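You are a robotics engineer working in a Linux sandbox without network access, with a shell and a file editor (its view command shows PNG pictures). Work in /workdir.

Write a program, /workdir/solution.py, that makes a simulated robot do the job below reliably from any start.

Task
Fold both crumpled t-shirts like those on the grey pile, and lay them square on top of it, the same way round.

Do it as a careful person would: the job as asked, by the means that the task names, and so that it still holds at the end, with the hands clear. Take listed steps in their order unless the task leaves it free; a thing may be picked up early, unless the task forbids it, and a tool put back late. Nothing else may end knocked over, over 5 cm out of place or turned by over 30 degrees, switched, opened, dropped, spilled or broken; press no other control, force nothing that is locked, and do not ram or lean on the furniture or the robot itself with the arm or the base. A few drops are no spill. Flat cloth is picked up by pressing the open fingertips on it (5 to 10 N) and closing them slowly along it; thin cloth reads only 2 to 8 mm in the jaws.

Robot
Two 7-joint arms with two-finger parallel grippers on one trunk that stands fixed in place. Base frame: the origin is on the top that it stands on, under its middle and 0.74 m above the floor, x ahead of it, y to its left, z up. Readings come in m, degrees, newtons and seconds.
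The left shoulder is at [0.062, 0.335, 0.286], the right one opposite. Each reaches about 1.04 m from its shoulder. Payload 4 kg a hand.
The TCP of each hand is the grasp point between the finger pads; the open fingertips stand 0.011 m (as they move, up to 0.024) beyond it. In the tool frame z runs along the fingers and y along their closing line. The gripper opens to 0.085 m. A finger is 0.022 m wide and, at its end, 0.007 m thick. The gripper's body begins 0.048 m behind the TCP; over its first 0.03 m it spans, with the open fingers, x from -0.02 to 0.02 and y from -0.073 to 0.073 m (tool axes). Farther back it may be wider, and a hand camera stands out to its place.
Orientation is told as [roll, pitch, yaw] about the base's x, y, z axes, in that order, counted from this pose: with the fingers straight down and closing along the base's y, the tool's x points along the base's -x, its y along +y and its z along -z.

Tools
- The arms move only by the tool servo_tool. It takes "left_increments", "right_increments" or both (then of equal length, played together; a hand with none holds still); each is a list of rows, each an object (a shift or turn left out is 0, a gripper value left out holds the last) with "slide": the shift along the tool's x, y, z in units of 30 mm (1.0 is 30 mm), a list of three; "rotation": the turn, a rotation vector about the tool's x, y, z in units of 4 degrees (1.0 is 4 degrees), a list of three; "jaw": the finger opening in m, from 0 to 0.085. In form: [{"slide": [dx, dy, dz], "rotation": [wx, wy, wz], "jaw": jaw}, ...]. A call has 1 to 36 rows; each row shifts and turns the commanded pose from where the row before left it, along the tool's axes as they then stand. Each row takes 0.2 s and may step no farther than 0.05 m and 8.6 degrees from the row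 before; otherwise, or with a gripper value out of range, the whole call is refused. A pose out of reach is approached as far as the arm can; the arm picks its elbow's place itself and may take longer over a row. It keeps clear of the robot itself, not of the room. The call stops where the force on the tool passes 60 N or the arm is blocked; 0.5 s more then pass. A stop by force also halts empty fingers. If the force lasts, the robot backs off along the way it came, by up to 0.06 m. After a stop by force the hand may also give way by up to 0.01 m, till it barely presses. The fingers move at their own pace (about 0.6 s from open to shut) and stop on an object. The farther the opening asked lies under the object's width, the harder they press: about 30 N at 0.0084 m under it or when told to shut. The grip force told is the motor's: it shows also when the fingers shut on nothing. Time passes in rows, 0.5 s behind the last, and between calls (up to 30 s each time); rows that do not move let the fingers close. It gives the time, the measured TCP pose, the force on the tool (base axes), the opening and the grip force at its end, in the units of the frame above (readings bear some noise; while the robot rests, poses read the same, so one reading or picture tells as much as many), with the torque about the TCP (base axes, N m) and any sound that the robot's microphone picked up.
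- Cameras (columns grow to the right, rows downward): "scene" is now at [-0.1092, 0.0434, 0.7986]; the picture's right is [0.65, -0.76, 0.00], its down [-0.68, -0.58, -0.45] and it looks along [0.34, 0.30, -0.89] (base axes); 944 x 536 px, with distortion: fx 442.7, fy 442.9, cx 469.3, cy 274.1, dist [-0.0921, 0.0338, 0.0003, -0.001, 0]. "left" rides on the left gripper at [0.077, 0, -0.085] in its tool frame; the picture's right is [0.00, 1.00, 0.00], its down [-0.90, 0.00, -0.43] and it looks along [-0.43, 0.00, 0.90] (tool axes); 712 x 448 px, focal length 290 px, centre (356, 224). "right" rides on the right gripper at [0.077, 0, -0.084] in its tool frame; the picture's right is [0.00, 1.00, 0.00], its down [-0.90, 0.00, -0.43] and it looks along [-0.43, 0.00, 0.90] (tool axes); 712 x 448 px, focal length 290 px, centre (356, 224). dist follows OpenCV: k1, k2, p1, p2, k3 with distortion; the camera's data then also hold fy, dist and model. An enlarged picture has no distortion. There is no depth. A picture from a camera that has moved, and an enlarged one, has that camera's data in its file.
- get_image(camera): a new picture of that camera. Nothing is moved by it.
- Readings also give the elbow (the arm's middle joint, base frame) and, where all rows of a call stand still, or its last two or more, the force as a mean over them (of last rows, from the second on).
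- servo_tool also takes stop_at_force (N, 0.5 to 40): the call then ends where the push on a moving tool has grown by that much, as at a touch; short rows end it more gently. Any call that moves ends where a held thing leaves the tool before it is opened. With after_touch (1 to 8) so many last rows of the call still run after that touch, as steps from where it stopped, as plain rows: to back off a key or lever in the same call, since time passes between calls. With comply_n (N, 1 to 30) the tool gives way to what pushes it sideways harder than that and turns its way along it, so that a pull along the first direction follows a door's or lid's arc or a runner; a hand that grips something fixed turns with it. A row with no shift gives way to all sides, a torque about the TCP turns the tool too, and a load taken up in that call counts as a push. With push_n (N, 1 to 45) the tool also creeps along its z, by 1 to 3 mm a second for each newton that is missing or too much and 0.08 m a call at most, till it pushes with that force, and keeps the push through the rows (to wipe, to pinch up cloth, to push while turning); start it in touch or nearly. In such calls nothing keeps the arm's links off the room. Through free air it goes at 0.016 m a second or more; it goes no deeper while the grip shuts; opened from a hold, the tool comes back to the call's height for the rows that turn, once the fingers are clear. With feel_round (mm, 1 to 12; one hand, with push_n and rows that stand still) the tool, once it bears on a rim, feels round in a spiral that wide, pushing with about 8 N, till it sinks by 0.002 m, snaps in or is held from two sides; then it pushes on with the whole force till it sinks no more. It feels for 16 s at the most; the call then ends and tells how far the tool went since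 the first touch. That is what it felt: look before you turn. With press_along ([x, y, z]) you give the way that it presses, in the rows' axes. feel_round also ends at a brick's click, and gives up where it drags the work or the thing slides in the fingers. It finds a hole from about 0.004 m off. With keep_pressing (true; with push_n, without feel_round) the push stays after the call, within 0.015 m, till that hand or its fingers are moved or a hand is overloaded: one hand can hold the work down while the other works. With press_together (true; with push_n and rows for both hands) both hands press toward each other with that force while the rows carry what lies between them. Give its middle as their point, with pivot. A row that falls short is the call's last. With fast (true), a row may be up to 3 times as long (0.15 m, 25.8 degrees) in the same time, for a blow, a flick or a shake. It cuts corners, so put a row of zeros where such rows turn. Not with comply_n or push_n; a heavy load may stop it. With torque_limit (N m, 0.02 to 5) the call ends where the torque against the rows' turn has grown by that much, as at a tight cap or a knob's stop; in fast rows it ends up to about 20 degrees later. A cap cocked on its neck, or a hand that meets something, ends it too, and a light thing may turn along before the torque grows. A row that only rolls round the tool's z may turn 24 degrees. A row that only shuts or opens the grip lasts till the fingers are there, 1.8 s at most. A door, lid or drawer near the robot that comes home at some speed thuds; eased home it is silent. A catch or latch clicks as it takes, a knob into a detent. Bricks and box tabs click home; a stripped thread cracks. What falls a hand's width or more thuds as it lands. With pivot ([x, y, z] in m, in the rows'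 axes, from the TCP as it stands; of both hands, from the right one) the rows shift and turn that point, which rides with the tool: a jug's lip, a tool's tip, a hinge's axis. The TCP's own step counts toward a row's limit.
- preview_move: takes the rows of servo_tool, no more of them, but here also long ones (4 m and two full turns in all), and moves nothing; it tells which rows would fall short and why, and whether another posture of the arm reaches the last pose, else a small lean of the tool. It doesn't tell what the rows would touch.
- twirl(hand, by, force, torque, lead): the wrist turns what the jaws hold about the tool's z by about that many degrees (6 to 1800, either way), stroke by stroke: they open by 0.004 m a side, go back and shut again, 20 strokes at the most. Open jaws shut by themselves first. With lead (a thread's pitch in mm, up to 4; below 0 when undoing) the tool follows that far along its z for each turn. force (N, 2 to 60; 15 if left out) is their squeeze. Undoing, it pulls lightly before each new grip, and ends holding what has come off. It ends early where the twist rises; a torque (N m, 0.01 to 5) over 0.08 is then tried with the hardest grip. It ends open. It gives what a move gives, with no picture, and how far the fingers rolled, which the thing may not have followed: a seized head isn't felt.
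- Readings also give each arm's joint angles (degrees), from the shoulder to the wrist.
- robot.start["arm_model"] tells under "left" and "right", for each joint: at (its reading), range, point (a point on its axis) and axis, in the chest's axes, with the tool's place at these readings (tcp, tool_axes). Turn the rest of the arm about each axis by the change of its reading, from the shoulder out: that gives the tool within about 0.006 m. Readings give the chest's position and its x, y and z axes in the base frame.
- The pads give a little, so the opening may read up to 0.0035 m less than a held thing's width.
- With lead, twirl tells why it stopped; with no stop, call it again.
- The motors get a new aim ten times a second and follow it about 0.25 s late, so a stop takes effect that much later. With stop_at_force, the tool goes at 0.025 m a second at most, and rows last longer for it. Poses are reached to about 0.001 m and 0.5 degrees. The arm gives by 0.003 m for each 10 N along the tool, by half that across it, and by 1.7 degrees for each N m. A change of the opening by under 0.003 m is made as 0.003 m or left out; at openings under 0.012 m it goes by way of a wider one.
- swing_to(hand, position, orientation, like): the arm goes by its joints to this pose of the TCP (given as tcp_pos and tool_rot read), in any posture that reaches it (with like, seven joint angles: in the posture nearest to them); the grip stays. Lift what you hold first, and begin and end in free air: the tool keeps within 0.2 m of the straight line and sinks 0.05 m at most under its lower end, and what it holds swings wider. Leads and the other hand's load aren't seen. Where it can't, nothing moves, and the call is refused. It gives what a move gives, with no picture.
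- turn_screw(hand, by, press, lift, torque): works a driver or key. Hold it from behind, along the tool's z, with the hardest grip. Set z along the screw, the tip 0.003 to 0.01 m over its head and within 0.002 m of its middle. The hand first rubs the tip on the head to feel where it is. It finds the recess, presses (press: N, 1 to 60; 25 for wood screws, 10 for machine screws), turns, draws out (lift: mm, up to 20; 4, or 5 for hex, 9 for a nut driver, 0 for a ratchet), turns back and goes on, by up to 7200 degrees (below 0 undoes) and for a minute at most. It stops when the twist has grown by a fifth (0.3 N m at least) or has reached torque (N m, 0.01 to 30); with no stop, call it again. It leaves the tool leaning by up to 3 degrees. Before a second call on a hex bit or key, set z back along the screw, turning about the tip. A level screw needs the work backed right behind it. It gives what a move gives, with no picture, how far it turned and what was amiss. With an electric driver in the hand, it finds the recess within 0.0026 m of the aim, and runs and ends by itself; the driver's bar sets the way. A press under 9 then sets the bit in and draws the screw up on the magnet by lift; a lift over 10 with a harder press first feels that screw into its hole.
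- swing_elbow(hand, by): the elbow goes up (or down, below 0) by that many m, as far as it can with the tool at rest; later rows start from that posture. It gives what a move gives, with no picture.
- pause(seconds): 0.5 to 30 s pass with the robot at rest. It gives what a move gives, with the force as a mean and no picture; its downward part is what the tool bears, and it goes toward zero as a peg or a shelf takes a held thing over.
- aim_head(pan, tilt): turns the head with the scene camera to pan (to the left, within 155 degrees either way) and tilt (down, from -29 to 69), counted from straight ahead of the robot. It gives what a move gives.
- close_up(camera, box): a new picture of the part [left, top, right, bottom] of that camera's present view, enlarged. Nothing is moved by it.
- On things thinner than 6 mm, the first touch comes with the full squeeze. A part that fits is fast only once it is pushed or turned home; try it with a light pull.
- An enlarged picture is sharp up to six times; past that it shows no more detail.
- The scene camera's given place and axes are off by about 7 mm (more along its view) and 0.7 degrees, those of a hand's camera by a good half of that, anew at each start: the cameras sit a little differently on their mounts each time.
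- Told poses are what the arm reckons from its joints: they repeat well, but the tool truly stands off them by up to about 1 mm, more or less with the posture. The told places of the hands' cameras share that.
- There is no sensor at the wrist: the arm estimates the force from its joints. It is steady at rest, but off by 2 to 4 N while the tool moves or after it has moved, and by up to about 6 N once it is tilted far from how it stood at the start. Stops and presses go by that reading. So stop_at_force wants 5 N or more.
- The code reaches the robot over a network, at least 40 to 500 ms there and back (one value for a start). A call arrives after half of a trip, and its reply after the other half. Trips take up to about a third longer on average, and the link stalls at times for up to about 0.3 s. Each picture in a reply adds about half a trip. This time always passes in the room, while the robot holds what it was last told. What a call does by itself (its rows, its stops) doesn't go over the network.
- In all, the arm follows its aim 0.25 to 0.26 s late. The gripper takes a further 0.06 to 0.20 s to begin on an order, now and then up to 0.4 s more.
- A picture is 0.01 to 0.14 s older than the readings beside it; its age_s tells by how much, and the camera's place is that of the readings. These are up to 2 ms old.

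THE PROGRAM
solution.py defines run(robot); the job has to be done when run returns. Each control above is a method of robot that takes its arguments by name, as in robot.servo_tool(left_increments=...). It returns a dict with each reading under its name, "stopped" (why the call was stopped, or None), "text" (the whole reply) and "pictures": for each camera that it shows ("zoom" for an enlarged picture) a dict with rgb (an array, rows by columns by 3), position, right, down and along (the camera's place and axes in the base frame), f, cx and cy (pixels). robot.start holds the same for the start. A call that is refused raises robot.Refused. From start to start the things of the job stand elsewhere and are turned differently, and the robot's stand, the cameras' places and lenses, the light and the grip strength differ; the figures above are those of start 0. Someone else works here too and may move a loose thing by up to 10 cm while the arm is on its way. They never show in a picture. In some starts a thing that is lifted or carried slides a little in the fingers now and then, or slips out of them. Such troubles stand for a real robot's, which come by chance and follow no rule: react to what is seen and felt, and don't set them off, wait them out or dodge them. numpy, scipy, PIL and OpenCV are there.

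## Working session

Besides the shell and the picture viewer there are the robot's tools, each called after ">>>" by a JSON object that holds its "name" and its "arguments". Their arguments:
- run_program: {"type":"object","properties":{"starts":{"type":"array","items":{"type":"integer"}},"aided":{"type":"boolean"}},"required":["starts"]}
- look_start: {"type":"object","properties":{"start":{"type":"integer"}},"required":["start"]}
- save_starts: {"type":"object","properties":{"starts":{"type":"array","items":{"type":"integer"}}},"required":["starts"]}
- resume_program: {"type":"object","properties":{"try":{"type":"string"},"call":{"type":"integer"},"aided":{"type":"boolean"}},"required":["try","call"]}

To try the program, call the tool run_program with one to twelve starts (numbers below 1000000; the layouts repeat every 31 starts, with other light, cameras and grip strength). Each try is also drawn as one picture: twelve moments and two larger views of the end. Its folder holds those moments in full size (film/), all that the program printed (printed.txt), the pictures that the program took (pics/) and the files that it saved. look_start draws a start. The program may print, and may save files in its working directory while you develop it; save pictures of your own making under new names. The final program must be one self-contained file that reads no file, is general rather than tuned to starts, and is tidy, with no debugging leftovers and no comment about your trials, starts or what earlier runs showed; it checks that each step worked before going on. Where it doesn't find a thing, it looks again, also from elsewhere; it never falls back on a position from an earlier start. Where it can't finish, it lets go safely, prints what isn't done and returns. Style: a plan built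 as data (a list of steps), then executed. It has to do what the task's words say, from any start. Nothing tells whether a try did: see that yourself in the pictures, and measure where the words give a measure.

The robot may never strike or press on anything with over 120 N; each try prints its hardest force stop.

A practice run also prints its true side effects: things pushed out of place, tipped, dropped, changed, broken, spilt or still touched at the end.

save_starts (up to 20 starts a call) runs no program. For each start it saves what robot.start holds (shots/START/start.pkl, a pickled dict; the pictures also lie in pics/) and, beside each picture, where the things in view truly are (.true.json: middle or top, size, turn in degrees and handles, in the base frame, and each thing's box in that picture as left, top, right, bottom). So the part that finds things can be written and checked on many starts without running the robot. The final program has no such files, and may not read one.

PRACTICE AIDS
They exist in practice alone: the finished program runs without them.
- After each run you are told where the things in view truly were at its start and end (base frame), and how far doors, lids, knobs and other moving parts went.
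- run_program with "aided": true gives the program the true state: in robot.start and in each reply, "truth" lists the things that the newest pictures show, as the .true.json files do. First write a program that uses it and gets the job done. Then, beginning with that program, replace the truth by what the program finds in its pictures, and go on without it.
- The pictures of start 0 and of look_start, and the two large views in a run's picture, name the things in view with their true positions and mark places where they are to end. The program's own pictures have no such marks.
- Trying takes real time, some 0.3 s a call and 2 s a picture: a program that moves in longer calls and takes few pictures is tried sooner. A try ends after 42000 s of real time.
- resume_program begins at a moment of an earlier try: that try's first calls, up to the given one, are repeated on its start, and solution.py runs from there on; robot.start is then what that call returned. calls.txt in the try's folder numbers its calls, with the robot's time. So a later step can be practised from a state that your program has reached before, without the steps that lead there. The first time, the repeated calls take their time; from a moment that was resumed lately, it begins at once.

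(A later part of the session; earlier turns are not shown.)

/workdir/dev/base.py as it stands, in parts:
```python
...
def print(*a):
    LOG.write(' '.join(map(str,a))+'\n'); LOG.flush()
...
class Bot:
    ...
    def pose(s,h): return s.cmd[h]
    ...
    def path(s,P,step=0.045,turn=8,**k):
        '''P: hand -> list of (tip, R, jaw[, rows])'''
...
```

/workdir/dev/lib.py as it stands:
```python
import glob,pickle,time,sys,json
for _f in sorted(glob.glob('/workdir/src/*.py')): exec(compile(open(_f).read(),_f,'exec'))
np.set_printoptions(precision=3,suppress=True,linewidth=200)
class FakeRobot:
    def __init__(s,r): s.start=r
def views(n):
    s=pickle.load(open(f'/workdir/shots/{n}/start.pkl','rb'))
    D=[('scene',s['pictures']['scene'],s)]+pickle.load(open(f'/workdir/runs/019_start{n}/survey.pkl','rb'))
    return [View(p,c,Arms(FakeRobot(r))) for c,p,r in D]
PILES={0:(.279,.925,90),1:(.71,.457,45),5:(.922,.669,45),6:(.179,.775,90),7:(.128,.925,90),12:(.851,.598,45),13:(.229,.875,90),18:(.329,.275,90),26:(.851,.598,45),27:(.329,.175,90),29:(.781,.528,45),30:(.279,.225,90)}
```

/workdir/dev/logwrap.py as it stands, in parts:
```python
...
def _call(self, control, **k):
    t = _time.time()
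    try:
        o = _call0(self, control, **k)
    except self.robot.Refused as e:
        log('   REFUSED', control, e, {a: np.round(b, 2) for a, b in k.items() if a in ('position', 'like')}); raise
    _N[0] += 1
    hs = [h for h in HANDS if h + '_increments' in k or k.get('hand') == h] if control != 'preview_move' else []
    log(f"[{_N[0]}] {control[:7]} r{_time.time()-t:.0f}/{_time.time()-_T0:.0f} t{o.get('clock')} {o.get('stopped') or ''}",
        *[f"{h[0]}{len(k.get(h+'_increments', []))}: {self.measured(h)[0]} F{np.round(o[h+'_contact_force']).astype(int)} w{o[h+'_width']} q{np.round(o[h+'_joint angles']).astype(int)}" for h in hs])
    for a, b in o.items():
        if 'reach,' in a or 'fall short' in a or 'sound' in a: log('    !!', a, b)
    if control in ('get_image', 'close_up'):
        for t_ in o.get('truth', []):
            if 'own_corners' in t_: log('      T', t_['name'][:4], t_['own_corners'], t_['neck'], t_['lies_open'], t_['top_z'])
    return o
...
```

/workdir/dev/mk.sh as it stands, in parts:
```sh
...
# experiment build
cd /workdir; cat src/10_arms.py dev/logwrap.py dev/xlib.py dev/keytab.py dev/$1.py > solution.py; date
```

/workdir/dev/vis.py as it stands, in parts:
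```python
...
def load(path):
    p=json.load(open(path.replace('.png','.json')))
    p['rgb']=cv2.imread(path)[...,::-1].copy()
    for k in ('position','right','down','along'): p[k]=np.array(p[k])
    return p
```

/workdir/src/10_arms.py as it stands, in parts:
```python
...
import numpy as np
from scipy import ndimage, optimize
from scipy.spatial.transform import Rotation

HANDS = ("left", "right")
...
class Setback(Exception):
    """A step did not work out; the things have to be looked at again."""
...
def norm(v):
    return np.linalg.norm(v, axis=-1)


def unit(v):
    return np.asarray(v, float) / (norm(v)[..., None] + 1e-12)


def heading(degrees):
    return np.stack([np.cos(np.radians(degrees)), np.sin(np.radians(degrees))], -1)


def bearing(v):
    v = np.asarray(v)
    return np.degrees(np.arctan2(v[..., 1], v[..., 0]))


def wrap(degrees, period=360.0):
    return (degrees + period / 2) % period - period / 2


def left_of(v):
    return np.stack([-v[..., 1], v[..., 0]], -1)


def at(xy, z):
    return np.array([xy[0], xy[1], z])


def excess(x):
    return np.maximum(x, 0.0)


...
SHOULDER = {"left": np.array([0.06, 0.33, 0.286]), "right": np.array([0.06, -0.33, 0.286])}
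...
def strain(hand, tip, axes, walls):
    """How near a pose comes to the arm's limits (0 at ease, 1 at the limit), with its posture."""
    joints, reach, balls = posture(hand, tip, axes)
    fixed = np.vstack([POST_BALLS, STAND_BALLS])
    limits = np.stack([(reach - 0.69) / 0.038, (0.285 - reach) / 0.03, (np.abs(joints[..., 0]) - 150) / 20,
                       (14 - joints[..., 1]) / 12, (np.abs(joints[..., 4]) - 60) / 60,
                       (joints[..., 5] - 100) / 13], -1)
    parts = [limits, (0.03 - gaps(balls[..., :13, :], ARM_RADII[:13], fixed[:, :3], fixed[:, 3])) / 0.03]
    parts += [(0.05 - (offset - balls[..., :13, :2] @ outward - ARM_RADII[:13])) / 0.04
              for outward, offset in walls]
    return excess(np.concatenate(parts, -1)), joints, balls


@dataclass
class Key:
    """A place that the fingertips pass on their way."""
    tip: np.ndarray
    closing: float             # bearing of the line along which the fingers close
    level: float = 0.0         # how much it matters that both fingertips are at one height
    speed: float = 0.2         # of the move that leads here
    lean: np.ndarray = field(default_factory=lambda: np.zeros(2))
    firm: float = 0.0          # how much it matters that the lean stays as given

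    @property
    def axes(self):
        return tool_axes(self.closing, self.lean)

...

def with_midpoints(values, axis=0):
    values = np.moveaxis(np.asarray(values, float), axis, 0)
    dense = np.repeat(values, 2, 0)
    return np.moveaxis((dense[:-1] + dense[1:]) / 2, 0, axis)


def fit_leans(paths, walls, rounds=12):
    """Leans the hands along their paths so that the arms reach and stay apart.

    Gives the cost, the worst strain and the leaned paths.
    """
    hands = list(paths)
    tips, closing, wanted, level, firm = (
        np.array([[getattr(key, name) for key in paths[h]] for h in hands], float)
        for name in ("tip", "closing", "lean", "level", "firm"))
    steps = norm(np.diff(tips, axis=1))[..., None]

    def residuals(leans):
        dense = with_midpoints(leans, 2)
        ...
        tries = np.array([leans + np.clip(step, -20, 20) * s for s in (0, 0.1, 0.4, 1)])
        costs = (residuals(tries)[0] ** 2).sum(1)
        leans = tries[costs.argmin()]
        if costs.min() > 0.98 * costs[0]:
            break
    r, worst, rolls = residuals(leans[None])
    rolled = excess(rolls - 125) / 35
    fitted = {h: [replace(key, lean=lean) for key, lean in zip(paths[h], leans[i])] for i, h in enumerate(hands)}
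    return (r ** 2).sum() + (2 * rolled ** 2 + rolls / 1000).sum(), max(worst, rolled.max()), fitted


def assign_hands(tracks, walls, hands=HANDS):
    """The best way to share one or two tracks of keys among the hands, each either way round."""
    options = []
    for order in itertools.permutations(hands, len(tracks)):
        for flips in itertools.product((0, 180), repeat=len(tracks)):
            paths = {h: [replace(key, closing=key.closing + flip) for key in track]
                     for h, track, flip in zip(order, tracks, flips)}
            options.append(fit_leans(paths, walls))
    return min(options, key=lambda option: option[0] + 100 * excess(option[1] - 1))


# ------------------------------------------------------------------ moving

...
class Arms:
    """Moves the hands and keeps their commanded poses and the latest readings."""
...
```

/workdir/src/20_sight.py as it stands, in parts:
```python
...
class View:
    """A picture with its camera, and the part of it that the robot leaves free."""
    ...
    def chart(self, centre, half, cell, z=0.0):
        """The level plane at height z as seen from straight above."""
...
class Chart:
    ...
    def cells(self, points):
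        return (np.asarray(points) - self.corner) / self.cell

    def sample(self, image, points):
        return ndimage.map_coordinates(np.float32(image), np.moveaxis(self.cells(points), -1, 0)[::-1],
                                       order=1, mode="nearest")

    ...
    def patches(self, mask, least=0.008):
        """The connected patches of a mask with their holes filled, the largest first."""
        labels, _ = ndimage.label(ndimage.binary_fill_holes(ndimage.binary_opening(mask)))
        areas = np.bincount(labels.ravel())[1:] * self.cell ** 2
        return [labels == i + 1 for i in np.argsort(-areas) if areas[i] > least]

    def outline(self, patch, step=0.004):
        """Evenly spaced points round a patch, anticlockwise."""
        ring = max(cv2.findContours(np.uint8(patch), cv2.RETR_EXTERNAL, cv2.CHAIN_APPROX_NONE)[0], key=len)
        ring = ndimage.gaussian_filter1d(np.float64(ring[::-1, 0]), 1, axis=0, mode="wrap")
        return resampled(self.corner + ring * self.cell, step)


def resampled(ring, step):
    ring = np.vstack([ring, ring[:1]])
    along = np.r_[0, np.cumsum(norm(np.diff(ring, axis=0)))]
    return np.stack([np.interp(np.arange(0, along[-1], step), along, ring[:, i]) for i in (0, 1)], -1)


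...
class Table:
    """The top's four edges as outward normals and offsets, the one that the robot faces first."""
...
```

```bash
cd /workdir; python3 - <<'E'
s=open('src/10_arms.py').read()
a=s.index('def assign_hands'); b=s.index('# ------------------------------------------------------------------ moving')
open('dev/xlib.py','a').write('\n'+s[a:b])
s=s[:a]+'''def best_fit(options, walls):
    """The easiest of several ways (hand: keys) to make a move, each hand either way round."""
    fits = []
    for paths in options:
        flipped = [{hand: [replace(key, closing=key.closing + flip) for key in keys]
                    for (hand, keys), flip in zip(paths.items(), flips)}
                   for flips in itertools.product((0, 180), repeat=len(paths))]
        flipped.sort(key=lambda option: fit_leans(option, walls, rounds=0).cost)
        fits.append(fit_leans(flipped[0], walls))
    return min(fits, key=lambda fit: fit.cost, default=Fit(np.inf, np.inf, {}))


'''+s[b:]
s=s.replace('''def with_midpoints''','''@dataclass
class Fit:
    """Paths of the hands with their cost and their worst strain."""
    cost: float
    worst: float
    paths: dict

    @property
    def feasible(self):
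        return self.worst <= 1


def with_midpoints''')
s=s.replace('''    """Leans the hands along their paths so that the arms reach and stay apart.

    Gives the cost, the worst strain and the leaned paths.
    """''','''    """Leans the hands along their paths so that the arms reach and stay apart."""''')
s=s.replace('''    return (r ** 2).sum() + (2 * rolled ** 2 + rolls / 1000).sum(), max(worst, rolled.max()), fitted''','''    worst = max(worst, rolled.max())
    return Fit((r ** 2).sum() + (2 * rolled ** 2 + rolls / 1000 + 1000 * excess(rolled - 1)).sum()
               + 100 * excess(worst - 1) * (rounds > 0), worst, fitted)''')
s=s.replace("from scipy import ndimage, optimize\n","from scipy import ndimage\nfrom scipy.spatial import cKDTree\n")
open('src/10_arms.py','w').write(s)
E
cat > src/30_moves.py <<'E'


# ------------------------------------------------------------------ the shirt's pattern

@dataclass
class Frame:
    """Axes on a garment: 'along' runs toward its collar and 'across' to the left of that."""
    origin: np.ndarray
    collar: float

    @property
    def along(self):
        return heading(self.collar)

    @property
    def across(self):
        return left_of(self.along)

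    def place(self, local):
        return self.origin + np.asarray(local) @ [self.along, self.across]

    def local(self, points):
        return (points - self.origin) @ np.transpose([self.along, self.across])


def mirrored(half):
    half = np.array(half, float)
    return np.vstack([half * [1, -1], half[::-1]])


def filled(polygon, step=0.03):
    """Points on and within a polygon."""
    grid = np.stack(np.meshgrid(*map(np.arange, polygon.min(0), polygon.max(0), (step, step))), -1).reshape(-1, 2)
    inside = [cv2.pointPolygonTest(np.float32(polygon), point.tolist(), False) > 0 for point in grid]
    return np.vstack([resampled(polygon, step), grid[inside]])


# A flat t-shirt, counted from the middle of its hem.
HALF_BODY, ARMPIT, STRIPE, SHOULDER_SEAM, LENGTH = 0.157, 0.25, 0.262, 0.385, 0.418
PATTERN = mirrored([(0, HALF_BODY), (ARMPIT, HALF_BODY), (0.245, 0.195), (0.32, 0.235), (0.4, 0.065), (LENGTH, 0.05)])
# Where the sides are folded under: narrower than the result, since the folds ease while it hangs.
FOLD_AT_HEM, FOLD_AT_SHOULDER = 0.072, 0.08


# ------------------------------------------------------------------ paths for the hands

PRESSED = -0.0015  # aim of fingertips that press on the top


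def pair_ways(grips, closings, stages):
    """Ways for two hands to take cloth at two points and carry it through stages.

    A stage is (middle, bearing from the first point to the second, height, speed).
    """
    middle, half, first = np.mean(grips, 0), norm(grips[1] - grips[0]) / 2, bearing(grips[1] - grips[0])
    for hands, at_ease in ((("right", "left"), 90), (("left", "right"), -90)):
        poses = [np.array([*m, wrap(b - at_ease) + at_ease, z, speed])
                 for m, b, z, speed in [(middle, first, PRESSED, 0.2)] + stages]
        if max(abs(pose[2] - at_ease) for pose in poses) > 125:
            continue
        dense = poses[:1]
        for start, end in zip(poses, poses[1:]):
            count = int(abs(end[2] - start[2]) // 30) + 1
            dense += [np.r_[pose[:4], end[4]] for pose in np.linspace(start, end, count + 1)[1:]]
        yield {hand: [Key(at(pose[:2] + side * half * heading(pose[2]), pose[3]), closing + pose[2] - dense[0][2],
                          1.0 if i == 0 else 0.3 * (pose[3] < 0.02), pose[4]) for i, pose in enumerate(dense)]
               for hand, side, closing in zip(hands, (-1, 1), closings)}


def lay_ways(held, grips, closings, goal, length):
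    """Lifts cloth by its edge (frame 'held') till it hangs free, and trails it out into frame 'goal'."""
    local = held.local(np.mean(grips, 0))
    start = bearing(grips[1] - grips[0])
    end = start + goal.collar - held.collar
    stages = [(held.place(local + (0.1, 0)), start, 0.22, 0.25)]
    stages += [(goal.place((along, local[1])), end, z, speed) for along, z, speed in (
        (length - 0.02, length + 0.03, 0.22), (length - 0.02, length - 0.02, 0.1),
        (0.13, 0.1, 0.22), (0.04, 0.025, 0.15), (local[0] + 0.005, 0.008, 0.1))]
    stages.insert(1, ((stages[0][0] + stages[1][0]) / 2, start, length + 0.03, 0.25))
    return pair_ways(grips, closings, stages)


def tuck_ways(grips, outward, height, pull):
    """Lifts a shirt along a fold line till its side hangs, and lays it back over that side."""
    middle, line = np.mean(grips, 0), bearing(grips[1] - grips[0])
    stages = [(middle - outward * inward, line, z, speed) for inward, z, speed in (
        (0.35 * height, 0.7 * height, 0.15), (height, height + 0.012, 0.15), (0.5 * height, 0.35 * height, 0.12),
        (0.025, 0.025, 0.1), (-pull, 0.012, 0.06))]
    return pair_ways(grips, [bearing(outward)] * 2, stages)


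def stack_ways(grips, strip, goal, drop, top):
    """Lifts a strip across its middle and lays it, doubled, with the fingers ending at goal's origin."""
    line, middle = bearing(grips[1] - grips[0]), np.mean(grips, 0)
    end, clear = line + goal.collar - strip.collar, top + drop + 0.04
    stages = [(middle, line, 0.12, 0.15), (middle, line, clear, 0.2)]
    stages += [(goal.place((along, 0)), end, top + z, speed) for along, z, speed in (
        (drop, drop + 0.04, 0.18), (drop, drop + 0.01, 0.05), (drop - 0.035, drop - 0.04, 0.12),
        (0.055, 0.045, 0.12), (0, 0.02, 0.06))]
    return pair_ways(grips, [strip.collar] * 2, stages)


def haul_ways(grip, closing, landing, end, hands=HANDS):
    """Lifts cloth by one point till it hangs free, lands its low end and trails the rest toward 'end'."""
    trail = norm(end - landing)
    for hand in hands:
        turn = wrap(bearing(end - SHOULDER[hand][:2]) - bearing(grip - SHOULDER[hand][:2]))
        spots = [(grip, 0.3, 0), (grip, 0.56, 0)]
        spots += [(spot, 0.56, share) for spot, share in round_shoulder(hand, grip, landing)]
        spots += [(landing, min(trail, 0.42), 1), (landing + (end - landing) * 0.8, 0.06, 1), (end, 0.012, 1)]
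        yield {hand: [Key(at(grip, PRESSED), closing, 1.0)]
               + [Key(at(spot, z), closing + share * turn, 0.3 * (z < 0.02), 0.24) for spot, z, share in spots]}


def round_shoulder(hand, start, end):
    """Points from start to end that keep hanging cloth off the arm's stand, with their shares of the way."""
    for share in np.linspace(0, 1, int(norm(end - start) // 0.25) + 2)[1:]:
        out = start + (end - start) * share - SHOULDER[hand][:2]
        yield SHOULDER[hand][:2] + unit(out) * max(norm(out), 0.22), share
E
cat >> dev/lib.py <<'E'
PILES.update({23:(.329,.675,90),2:(.329,.375,90)})
def table_of(n):
    x,y,a=PILES[n]; N=heading(a-90+np.arange(4)*90.); return Table(N,N@[x,y]+[.181,.2,.61,1.39])
E
cat > dev/t3.py <<'E'
exec(open('/workdir/dev/lib.py').read())
for c in ((.3,0),(.23,0),(.27,.12),(.31,-.17)):
  print(c)
  for th in range(45,316,15):
    t=time.time()
    F=Frame(np.array(c)-heading(th)*.21,th)
    g=F.place([(.008,-.142),(.008,.142)])
    a=best_fit(lay_ways(F,g,[th]*2,F,LENGTH),[])
    tk=[best_fit(tuck_ways(F.place([(.03,s*FOLD_AT_HEM),(.365,s*FOLD_AT_SHOULDER)]),s*F.across,.14,0),[]) for s in(-1,1)]
    G={(.27,.12):Frame(np.array([.63,.25]),135),(.31,-.17):Frame(np.array([.42,.175]),180)}.get(c,Frame(np.array([c[0]+.11,.37]),180))
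    st=best_fit(stack_ways(F.place([(.195,-.062),(.195,.062)]),F,G,.2,.042),[])
    print('  ',th,' | '.join('%5.1f %.2f'%(min(f.cost,99),f.worst) for f in [a,*tk,st]),'%.1fs'%(time.time()-t))
E
python3 dev/t3.py
```

```text
(0.3, 0)
   45  22.7 1.04 |   0.4 0.12 |   0.8 0.43 |  99.0 inf 0.1s
   60  22.8 1.14 |   0.4 0.24 |   0.4 0.14 |   7.9 0.49 0.3s
   75  71.5 1.56 |   0.6 0.31 |   0.5 0.09 |   7.3 0.51 0.4s
   90   2.7 0.48 |   0.7 0.31 |   0.6 0.09 |   7.5 0.54 0.3s
   105   3.5 0.58 |   0.5 0.26 |   0.4 0.10 |   6.7 0.36 0.3s
   120   7.0 0.87 |   0.3 0.21 |   0.2 0.14 |   7.1 0.38 0.2s
   135  35.8 1.23 |   0.2 0.12 |   0.7 0.36 |   6.7 0.43 0.1s
   150  72.7 1.52 |   0.2 0.06 |   1.3 0.37 |   6.8 0.60 0.2s
   165  91.3 1.65 |   0.1 0.07 |   0.7 0.18 |   5.5 0.43 0.2s
   180  79.3 1.50 |   0.2 0.10 |   0.2 0.11 |   6.7 0.71 0.2s
   195  91.3 1.65 |   0.7 0.18 |   0.1 0.07 |   6.7 0.83 0.2s
   210  72.8 1.52 |   1.3 0.37 |   0.2 0.06 |  29.9 1.15 0.2s
   225  35.8 1.23 |   0.7 0.36 |   0.2 0.12 |  12.1 0.94 0.2s
   240   7.0 0.87 |   0.2 0.14 |   0.3 0.21 |  13.8 0.88 0.3s
   255   3.5 0.58 |   0.4 0.10 |   0.5 0.26 |  15.7 0.99 0.3s
   270   2.7 0.47 |   0.6 0.09 |   0.7 0.31 |  99.0 1.24 0.4s
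   285  78.6 1.63 |   0.5 0.09 |   0.6 0.31 |  99.0 1.58 0.4s
   300  22.4 1.14 |   0.4 0.14 |   0.4 0.24 |  99.0 1.95 0.5s
   315  22.8 1.04 |   0.8 0.43 |   0.4 0.12 |  99.0 inf 0.1s
(0.23, 0)
   45  99.0 2.81 |   0.9 0.14 |  92.5 1.79 |  99.0 inf 0.1s
   60  99.0 1.80 |   0.9 0.27 |   2.1 0.59 |  33.4 1.14 0.3s
   75  99.0 1.91 |   1.1 0.33 |   1.4 0.24 |  31.5 1.13 0.3s
   90  99.0 1.84 |   1.2 0.37 |   1.5 0.24 |  31.3 1.13 0.2s
   105   8.1 0.91 |   1.0 0.39 |   1.3 0.19 |  29.2 1.13 0.2s
   120  21.8 1.13 |   0.8 0.31 |   5.7 1.02 |  29.4 1.13 0.2s
   135  86.8 1.66 |   0.6 0.15 |  99.0 2.06 |  27.8 1.12 0.2s
   150  99.0 1.90 |   2.0 0.71 |  54.6 1.29 |  28.2 1.12 0.3s
   165  99.0 1.87 |  62.2 1.53 |  83.0 1.58 |  25.4 1.11 0.2s
   180  97.6 1.62 |  53.2 1.37 |  53.2 1.37 |  26.8 1.11 0.3s
   195  99.0 1.86 |  82.9 1.58 |  62.2 1.53 |  99.0 5.29 0.3s
   210  99.0 1.90 |  54.6 1.29 |   2.0 0.71 |  99.0 5.38 0.3s
   225  86.9 1.66 |  99.0 2.06 |   0.6 0.15 |  99.0 1.21 0.2s
   240  21.8 1.13 |   5.7 1.02 |   0.8 0.31 |  80.4 1.12 0.4s
   255   8.1 0.91 |   1.3 0.19 |   1.0 0.39 |  65.9 1.34 0.3s
   270  99.0 1.84 |   1.5 0.24 |   1.2 0.37 |  88.0 1.51 0.3s
   285  99.0 1.91 |   1.4 0.24 |   1.1 0.33 |  99.0 1.77 0.3s
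   300  99.0 1.80 |   2.1 0.59 |   0.9 0.27 |  99.0 1.89 0.4s
   315  99.0 2.56 |  92.4 1.79 |   0.9 0.14 |  99.0 inf 0.1s
(0.27, 0.12)
   45  99.0 1.98 |   0.4 0.28 |   3.0 0.35 |  99.0 inf 0.1s
   60  99.0 1.91 |   0.4 0.31 |   3.2 0.55 |   6.1 0.63 0.3s
   75  11.3 0.92 |   0.8 0.44 |   2.9 0.32 |   4.3 0.15 0.3s
   90   9.7 1.00 |   1.1 0.46 |   2.6 0.23 |   3.7 0.13 0.3s
   105  12.6 1.04 |   1.2 0.37 |   2.1 0.15 |   3.8 0.22 0.3s
   120  31.7 1.22 |   1.3 0.27 |   1.7 0.09 |   3.4 0.19 0.3s
   135  76.6 1.61 |   1.5 0.19 |   1.5 0.19 |   3.6 0.24 0.2s
   150  99.0 2.05 |   0.9 0.08 |   0.8 0.19 |   4.0 0.34 0.3s
   165  99.0 2.37 |   0.7 0.15 |   1.3 0.40 |   4.6 0.44 0.2s
   180  99.0 2.40 |   0.5 0.15 |   1.4 0.34 |   6.3 0.71 0.2s
   195  99.0 2.11 |   0.1 0.06 |   0.6 0.14 |  83.8 1.07 0.3s
   210  99.0 1.92 |   0.3 0.15 |   0.2 0.14 |  99.0 1.09 0.2s
   225  99.0 1.85 |   1.0 0.22 |   0.2 0.15 |  88.3 1.06 0.2s
   240   2.8 0.48 |   1.7 0.41 |   0.4 0.30 |  99.0 1.14 0.4s
   255   4.4 0.76 |   2.2 0.36 |   0.8 0.45 |  99.0 1.23 0.5s
   270  18.7 0.96 |   3.3 0.26 |   1.3 0.47 |  99.0 1.14 0.4s
   285  99.0 1.89 |   3.4 0.36 |   1.6 0.36 |  99.0 1.46 0.3s
   300   9.4 0.92 |   2.4 0.14 |   1.8 0.26 |  99.0 1.41 0.4s
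   315   5.1 0.69 |   2.1 0.14 |   2.1 0.10 |  99.0 inf 0.1s
(0.31, -0.17)
   45   2.9 0.50 |   1.9 0.23 |   2.3 0.13 |  99.0 inf 0.1s
   60  96.5 1.67 |   1.6 0.34 |   2.7 0.15 |  99.0 2.11 0.4s
   75  44.6 1.24 |   1.4 0.45 |   3.2 0.24 |  23.0 1.09 0.4s
   90   4.4 0.71 |   0.9 0.46 |   2.4 0.30 |  14.3 0.93 0.4s
   105   6.6 1.02 |   0.4 0.33 |   0.5 0.12 |  12.7 0.62 0.3s
   120  27.3 1.22 |   0.2 0.17 |   0.1 0.00 |  13.0 0.46 0.2s
   135  99.0 1.91 |   0.1 0.02 |   0.1 0.00 |  10.4 0.43 0.2s
   150  99.0 1.98 |   0.1 0.00 |   0.1 0.00 |   6.8 0.88 0.3s
   165  99.0 2.33 |   0.1 0.09 |   0.4 0.19 |   5.5 0.78 0.3s
   180  99.0 2.40 |   0.5 0.22 |   0.7 0.15 |   5.2 0.76 0.2s
   195  99.0 2.12 |   0.8 0.18 |   0.9 0.09 |   7.7 0.90 0.2s
   210  85.3 1.69 |   1.0 0.16 |   0.9 0.07 |   8.1 0.76 0.3s
   225  38.1 1.28 |   1.7 0.10 |   1.3 0.26 |   8.3 0.72 0.2s
   240  20.5 1.12 |   2.2 0.09 |   1.3 0.35 |   9.8 0.63 0.3s
   255  17.5 1.05 |   2.5 0.21 |   1.1 0.44 |  10.5 0.56 0.3s
   270   5.9 0.70 |   3.2 0.35 |   0.8 0.46 |  12.8 0.51 0.4s
   285   4.3 0.34 |   1.0 0.18 |   0.5 0.34 |  14.6 0.65 0.3s
   300  23.7 1.16 |   0.1 0.05 |   0.2 0.20 |  20.4 0.89 0.3s
   315  83.6 1.68 |   0.1 0.00 |   0.1 0.06 |  99.0 inf 0.1s
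```

```bash
cd /workdir; python3 - <<'E'
s=open('src/10_arms.py').read()
s=s.replace('''(14 - joints[..., 1]) / 12, (np.abs(joints[..., 4]) - 60) / 60,
                       (joints[..., 5] - 100) / 13], -1)''','''(6 - joints[..., 1]) / 20, (np.abs(joints[..., 4]) - 60) / 60, (joints[..., 5] - 100) / 13,
                       (0.24 - norm(balls[..., 7, :2] - SHOULDER[hand][:2])) / 0.07], -1)''')
open('src/10_arms.py','w').write(s)
s=open('src/30_moves.py').read()
a=s.index('# ------------------------------------------------------------------ paths for the hands')
open('src/25_shirt.py','w').write(s[:a]+'''class Sighting:
    """A garment as it lies in a chart."""

    def __init__(self, chart, patch, table):
        self.chart, self.patch, self.table = chart, patch, table
        self.outline = chart.outline(patch)
        self.middle = chart.places[patch].mean(0)
        self.whole = (ndimage.binary_dilation(patch, iterations=2) & ~chart.seen).sum() < 40

    def extent(self, start, direction):
        """How far the cloth reaches from a point on it."""
        steps = np.arange(0, 0.5, 0.001)
        return steps[np.argmin(self.chart.sample(self.patch, start + steps[:, None] * direction) > 0.5)]

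    def stripe(self):
        """A frame on the print's yellow stripe, if all of it shows; the collar may lie either way."""
        for patch in self.chart.patches(self.chart.stripe & self.patch, 0.001)[:1]:
            points = self.chart.places[patch]
            variances, axes = np.linalg.eigh(np.cov(points.T))
            if np.sqrt(12 * variances[1]) > 0.1:
                return Frame(points.mean(0), bearing(axes[:, 0]))
        return None

    def body(self):
        """The frame of a shirt that lies face up at its full length, else None."""
        frame = self.stripe()
        if frame is None:
            return None
        above, below = (self.extent(frame.origin, side * frame.along) for side in (1, -1))
        if above > below:
            frame, above, below = Frame(frame.origin, frame.collar + 180), below, above
        if not (0.115 < above < 0.17 and STRIPE - 0.04 < below < STRIPE + 0.03):
            return None
        return Frame(frame.place((-STRIPE, 0)), frame.collar)

    def half_widths(self, frame, side, levels):
        return np.array([self.extent(frame.place((level, 0)), side * frame.across) for level in levels])

    def packet(self):
        """The frame on the stripe of a folded shirt, with the corners of its outline in that frame."""
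        frame = self.stripe()
        if frame is None:
            raise Setback("the print of the folded shirt does not show")
        if frame.local(self.middle)[0] < 0:
            frame.collar += 180
        local = frame.local(self.outline)
        return frame, local.min(0), local.max(0)

    def hem(self):
        """Finds the hem by its straight edge and square corners.

        Gives its frame and the stretch of it that lies free, or None.
        """
        across, along = np.arange(-HALF_BODY, HALF_BODY, 0.005) + 0.002, np.arange(0.01, ARMPIT - 0.01, 0.005)
        parts = [np.c_[0 * across, across]] + [np.c_[along, 0 * along + side * HALF_BODY] for side in (-1, 1)]
        pattern, part = np.vstack(parts), np.repeat([0, 1, 2], [len(p) for p in parts])
        facing = np.array([180, -90, 90])[part]
        outward = -left_of(unit(np.roll(self.outline, -3, 0) - np.roll(self.outline, 3, 0)))
        tree = cKDTree(self.outline)

        def match(frame, tolerance):
            gap, nearest = tree.query(frame.place(pattern))
            square = (outward[nearest] * heading(frame.collar + facing)).sum(1) > 0.95
            return (gap < tolerance) & square, nearest

        def score(frame):
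            hem, *sides = np.bincount(part, match(frame, 0.008)[0]) * 0.005
            return 1.5 * hem + sum(sides) + 0.3 * (min(sides) > 0.03) if min(hem, max(sides)) > 0.06 else 0

        def refined(frame):
            for tolerance in (0.015, 0.01, 0.008):
                hit, nearest = match(frame, tolerance)
                points, normals = frame.place(pattern[hit]), heading(frame.collar + facing[hit])
                slopes = np.c_[normals, (normals * left_of(points - frame.origin)).sum(1)]
                step = np.linalg.lstsq(slopes, (normals * (self.outline[nearest[hit]] - points)).sum(1), rcond=None)[0]
                frame = Frame(frame.origin + step[:2], frame.collar + np.degrees(step[2]))
            return frame

        guesses = []
        for side in (-1, 1):
            lines = unit(np.roll(self.outline, -30 * side, 0) - np.roll(self.outline, -6 * side, 0))
            guesses += [Frame(point + line * (HALF_BODY - 0.024), bearing(left_of(line * side)))
                        for point, line in zip(np.roll(self.outline, -6 * side, 0), lines)]
        frame = max(map(refined, sorted(guesses, key=score)[-12:]), key=score)
        free = across[match(frame, 0.01)[0][part == 0]]
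        if score(frame) < 0.36 or np.ptp(free) < 0.15:
            return None
        return frame, (free.min(), free.max())

    def tips(self):
        """Points just within the outline's tips, the farthest from the middle first."""
        distance = norm(self.outline - self.middle)
        peaks = np.flatnonzero(distance == ndimage.maximum_filter1d(distance, 25, mode="wrap"))
        cloth = self.chart.places[self.patch]
        return [cloth[norm(cloth - self.outline[i]) < 0.028].mean(0) for i in peaks[np.argsort(-distance[peaks])]]
''')
open('src/30_moves.py','w').write('\n\n'+s[a:])
E
cat >> dev/lib.py <<'E'
def load_view(path):
    p=json.load(open(path.replace('.png','.json'))); p['rgb']=cv2.imread(path)[...,::-1].copy()
    r={}
    for h,s in (('left',1),('right',-1)):
        r.update({h+'_tcp_pos':[.47,s*.4,.32],h+'_tool_rot':[0,0,0],h+'_elbow':[.16,s*.35,.69],h+'_width':.085})
    cam=path[:-4].split('_')[-1]
    return View(p,'right' if cam=='zoom' else cam,Arms(FakeRobot(r)))
RED,TEAL=np.array([.58,.15]),np.array([-.46,.02])
def draw(S,name=''):
    c=S.chart; im=np.uint8(np.clip(np.exp(c.light[...,None]+np.dstack([c.tint[...,1],0*c.light,c.tint[...,0]]))*220,0,255)); im[~c.seen]//=3
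    P=lambda p:tuple(np.round(c.cells(p)).astype(int).tolist())
    cv2.polylines(im,[np.int32(c.cells(S.outline))],True,(0,255,255),1)
    h=S.hem()
    if h:
        F,(a,b)=h; cv2.polylines(im,[np.int32(c.cells(F.place(PATTERN)))],True,(255,0,0),1); cv2.line(im,P(F.place((0,a))),P(F.place((0,b))),(0,255,0),2)
    B=S.body()
    if B: cv2.line(im,P(B.origin),P(B.place((LENGTH,0))),(255,255,255),1)
    for i,t in enumerate(S.tips()[:3]): cv2.circle(im,P(t),4-i,(255,0,255),-1)
    im=im[::-1].copy(); im=np.ascontiguousarray(np.rot90(im)); cv2.putText(im,name,(3,12),0,.45,(255,0,0),1); return im
def sheet(ims,cols,W=320):
    ims=[cv2.resize(i,(W,W)) for i in ims]
    while len(ims)%cols: ims.append(ims[0]*0)
    cv2.imwrite('/workdir/dev/a.png',np.vstack([np.hstack(ims[i:i+cols]) for i in range(0,len(ims),cols)]))
E
cat > dev/t4.py <<'E'
exec(open('/workdir/dev/lib.py').read())
ims=[]
for f in sorted(glob.glob('runs/007*/pics/028_right.png'))+['runs/010_start54/pics/052_zoom.png','runs/020_start54/pics/107_zoom.png','runs/017_start54/pics/093_zoom.png']:
    c=load_view(f).chart((.3,0),.36,.002,.006); S=Sighting(c,c.patches(c.cloth(RED))[0],None); t=time.time(); h=S.hem(); print(f,S.whole,h,S.body(),'%.2f'%(time.time()-t)); ims.append(draw(S,f[5:16]))
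for n in PILES:
    if n in(23,2): continue
    V=views(n); T=json.load(open(glob.glob(f'shots/{n}/pics/*scene*.true.json')[0]))['things']
    D=pickle.load(open(f'/workdir/runs/019_start{n}/survey.pkl','rb')); o=str(n)
    for k,tint,nm in ((4,RED,'red'),(5,TEAL,'teal')):
        t=[t for t in D[k-1][2]['truth'] if nm in t['name']][0]
        c=V[k].chart(t['centre'][:2],.36,.002,.004); S=Sighting(c,c.patches(c.cloth(tint))[0],None)
        tip=S.outline[norm(S.outline-S.middle).argmax()]; e=tip-t['own_corners'][3][:2]
        o+=f" {nm} {int(S.whole)} {np.round(1000*V[k].axes[:2,:2]@e)} {np.round([1000*norm(p-S.middle) for p in S.tips()[:3]])} {S.hem() is not None}"
        if n in (1,27) and len(ims)<10: ims.append(draw(S,str(n)))
    c=V[6].chart(PILES[n][:2],.36,.002,.038); S=Sighting(c,c.patches(c.cloth(None))[0],None); F,lo,hi=S.packet()
    print(o,'pile',int(S.whole),np.round(1000*F.local(np.array(PILES[n][:2]))),round(wrap(F.collar-PILES[n][2]-91),1),lo,hi)
sheet(ims,5)
E
python3 dev/t4.py
```

```text
runs/007_start116/pics/028_right.png False (Frame(origin=array([ 0.239, -0.049]), collar=np.float64(2.2453946684284127)), (np.float64(-0.155), np.float64(0.15500000000000028))) None 0.11
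runs/007_start23/pics/028_right.png True (Frame(origin=array([0.358, 0.083]), collar=np.float64(-123.31921152108487)), (np.float64(-0.09499999999999995), np.float64(0.14000000000000026))) None 0.09
runs/007_start54/pics/028_right.png False (Frame(origin=array([ 0.236, -0.039]), collar=np.float64(1.189562141180547)), (np.float64(-0.155), np.float64(0.15500000000000028))) None 0.10
runs/007_start85/pics/028_right.png True (Frame(origin=array([ 0.386, -0.136]), collar=np.float64(143.59649678175495)), (np.float64(-0.145), np.float64(0.10500000000000023))) None 0.15
runs/010_start54/pics/052_zoom.png False (Frame(origin=array([0.085, 0.001]), collar=np.float64(-0.6710929383378464)), (np.float64(-0.08499999999999994), np.float64(0.15000000000000027))) Frame(origin=array([0.055, 0.002]), collar=np.float64(358.5121860815358)) 0.14
runs/020_start54/pics/107_zoom.png True None None 0.09
runs/017_start54/pics/093_zoom.png True (Frame(origin=array([0.235, 0.093]), collar=np.float64(-92.51491708295735)), (np.float64(-0.15), np.float64(0.15500000000000028))) Frame(origin=array([ 0.052, -0.004]), collar=np.float64(358.9362753112789)) 0.09
0 red 0 [ 8. 35.] [123. 109.  99.] False teal 1 [31. 19.] [125. 117.  99.] False pile 1 [51. -5.] 0.8 [-0.06  -0.093] [0.159 0.087]
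1 red 1 [ -4. -32.] [128. 115.  98.] False teal 1 [ 38. -10.] [126. 121.  99.] False pile 1 [55. -2.] 1.1 [-0.058 -0.091] [0.158 0.087]
5 red 1 [-28.  24.] [125. 122.  99.] False teal 1 [28. 24.] [126. 121.  99.] False pile 1 [51. -2.] 1.1 [-0.057 -0.09 ] [0.16  0.089]Traceback (most recent call last):
  File "/workdir/dev/t4.py", line 15, in <module>
    c=V[6].chart(PILES[n][:2],.36,.002,.038); S=Sighting(c,c.patches(c.cloth(None))[0],None); F,lo,hi=S.packet()
                                                                                                      ~~~~~~~~^^
  File "/workdir/src/25_shirt.py", line 87, in packet
    raise Setback("the print of the folded shirt does not show")
Setback: the print of the folded shirt does not show
```

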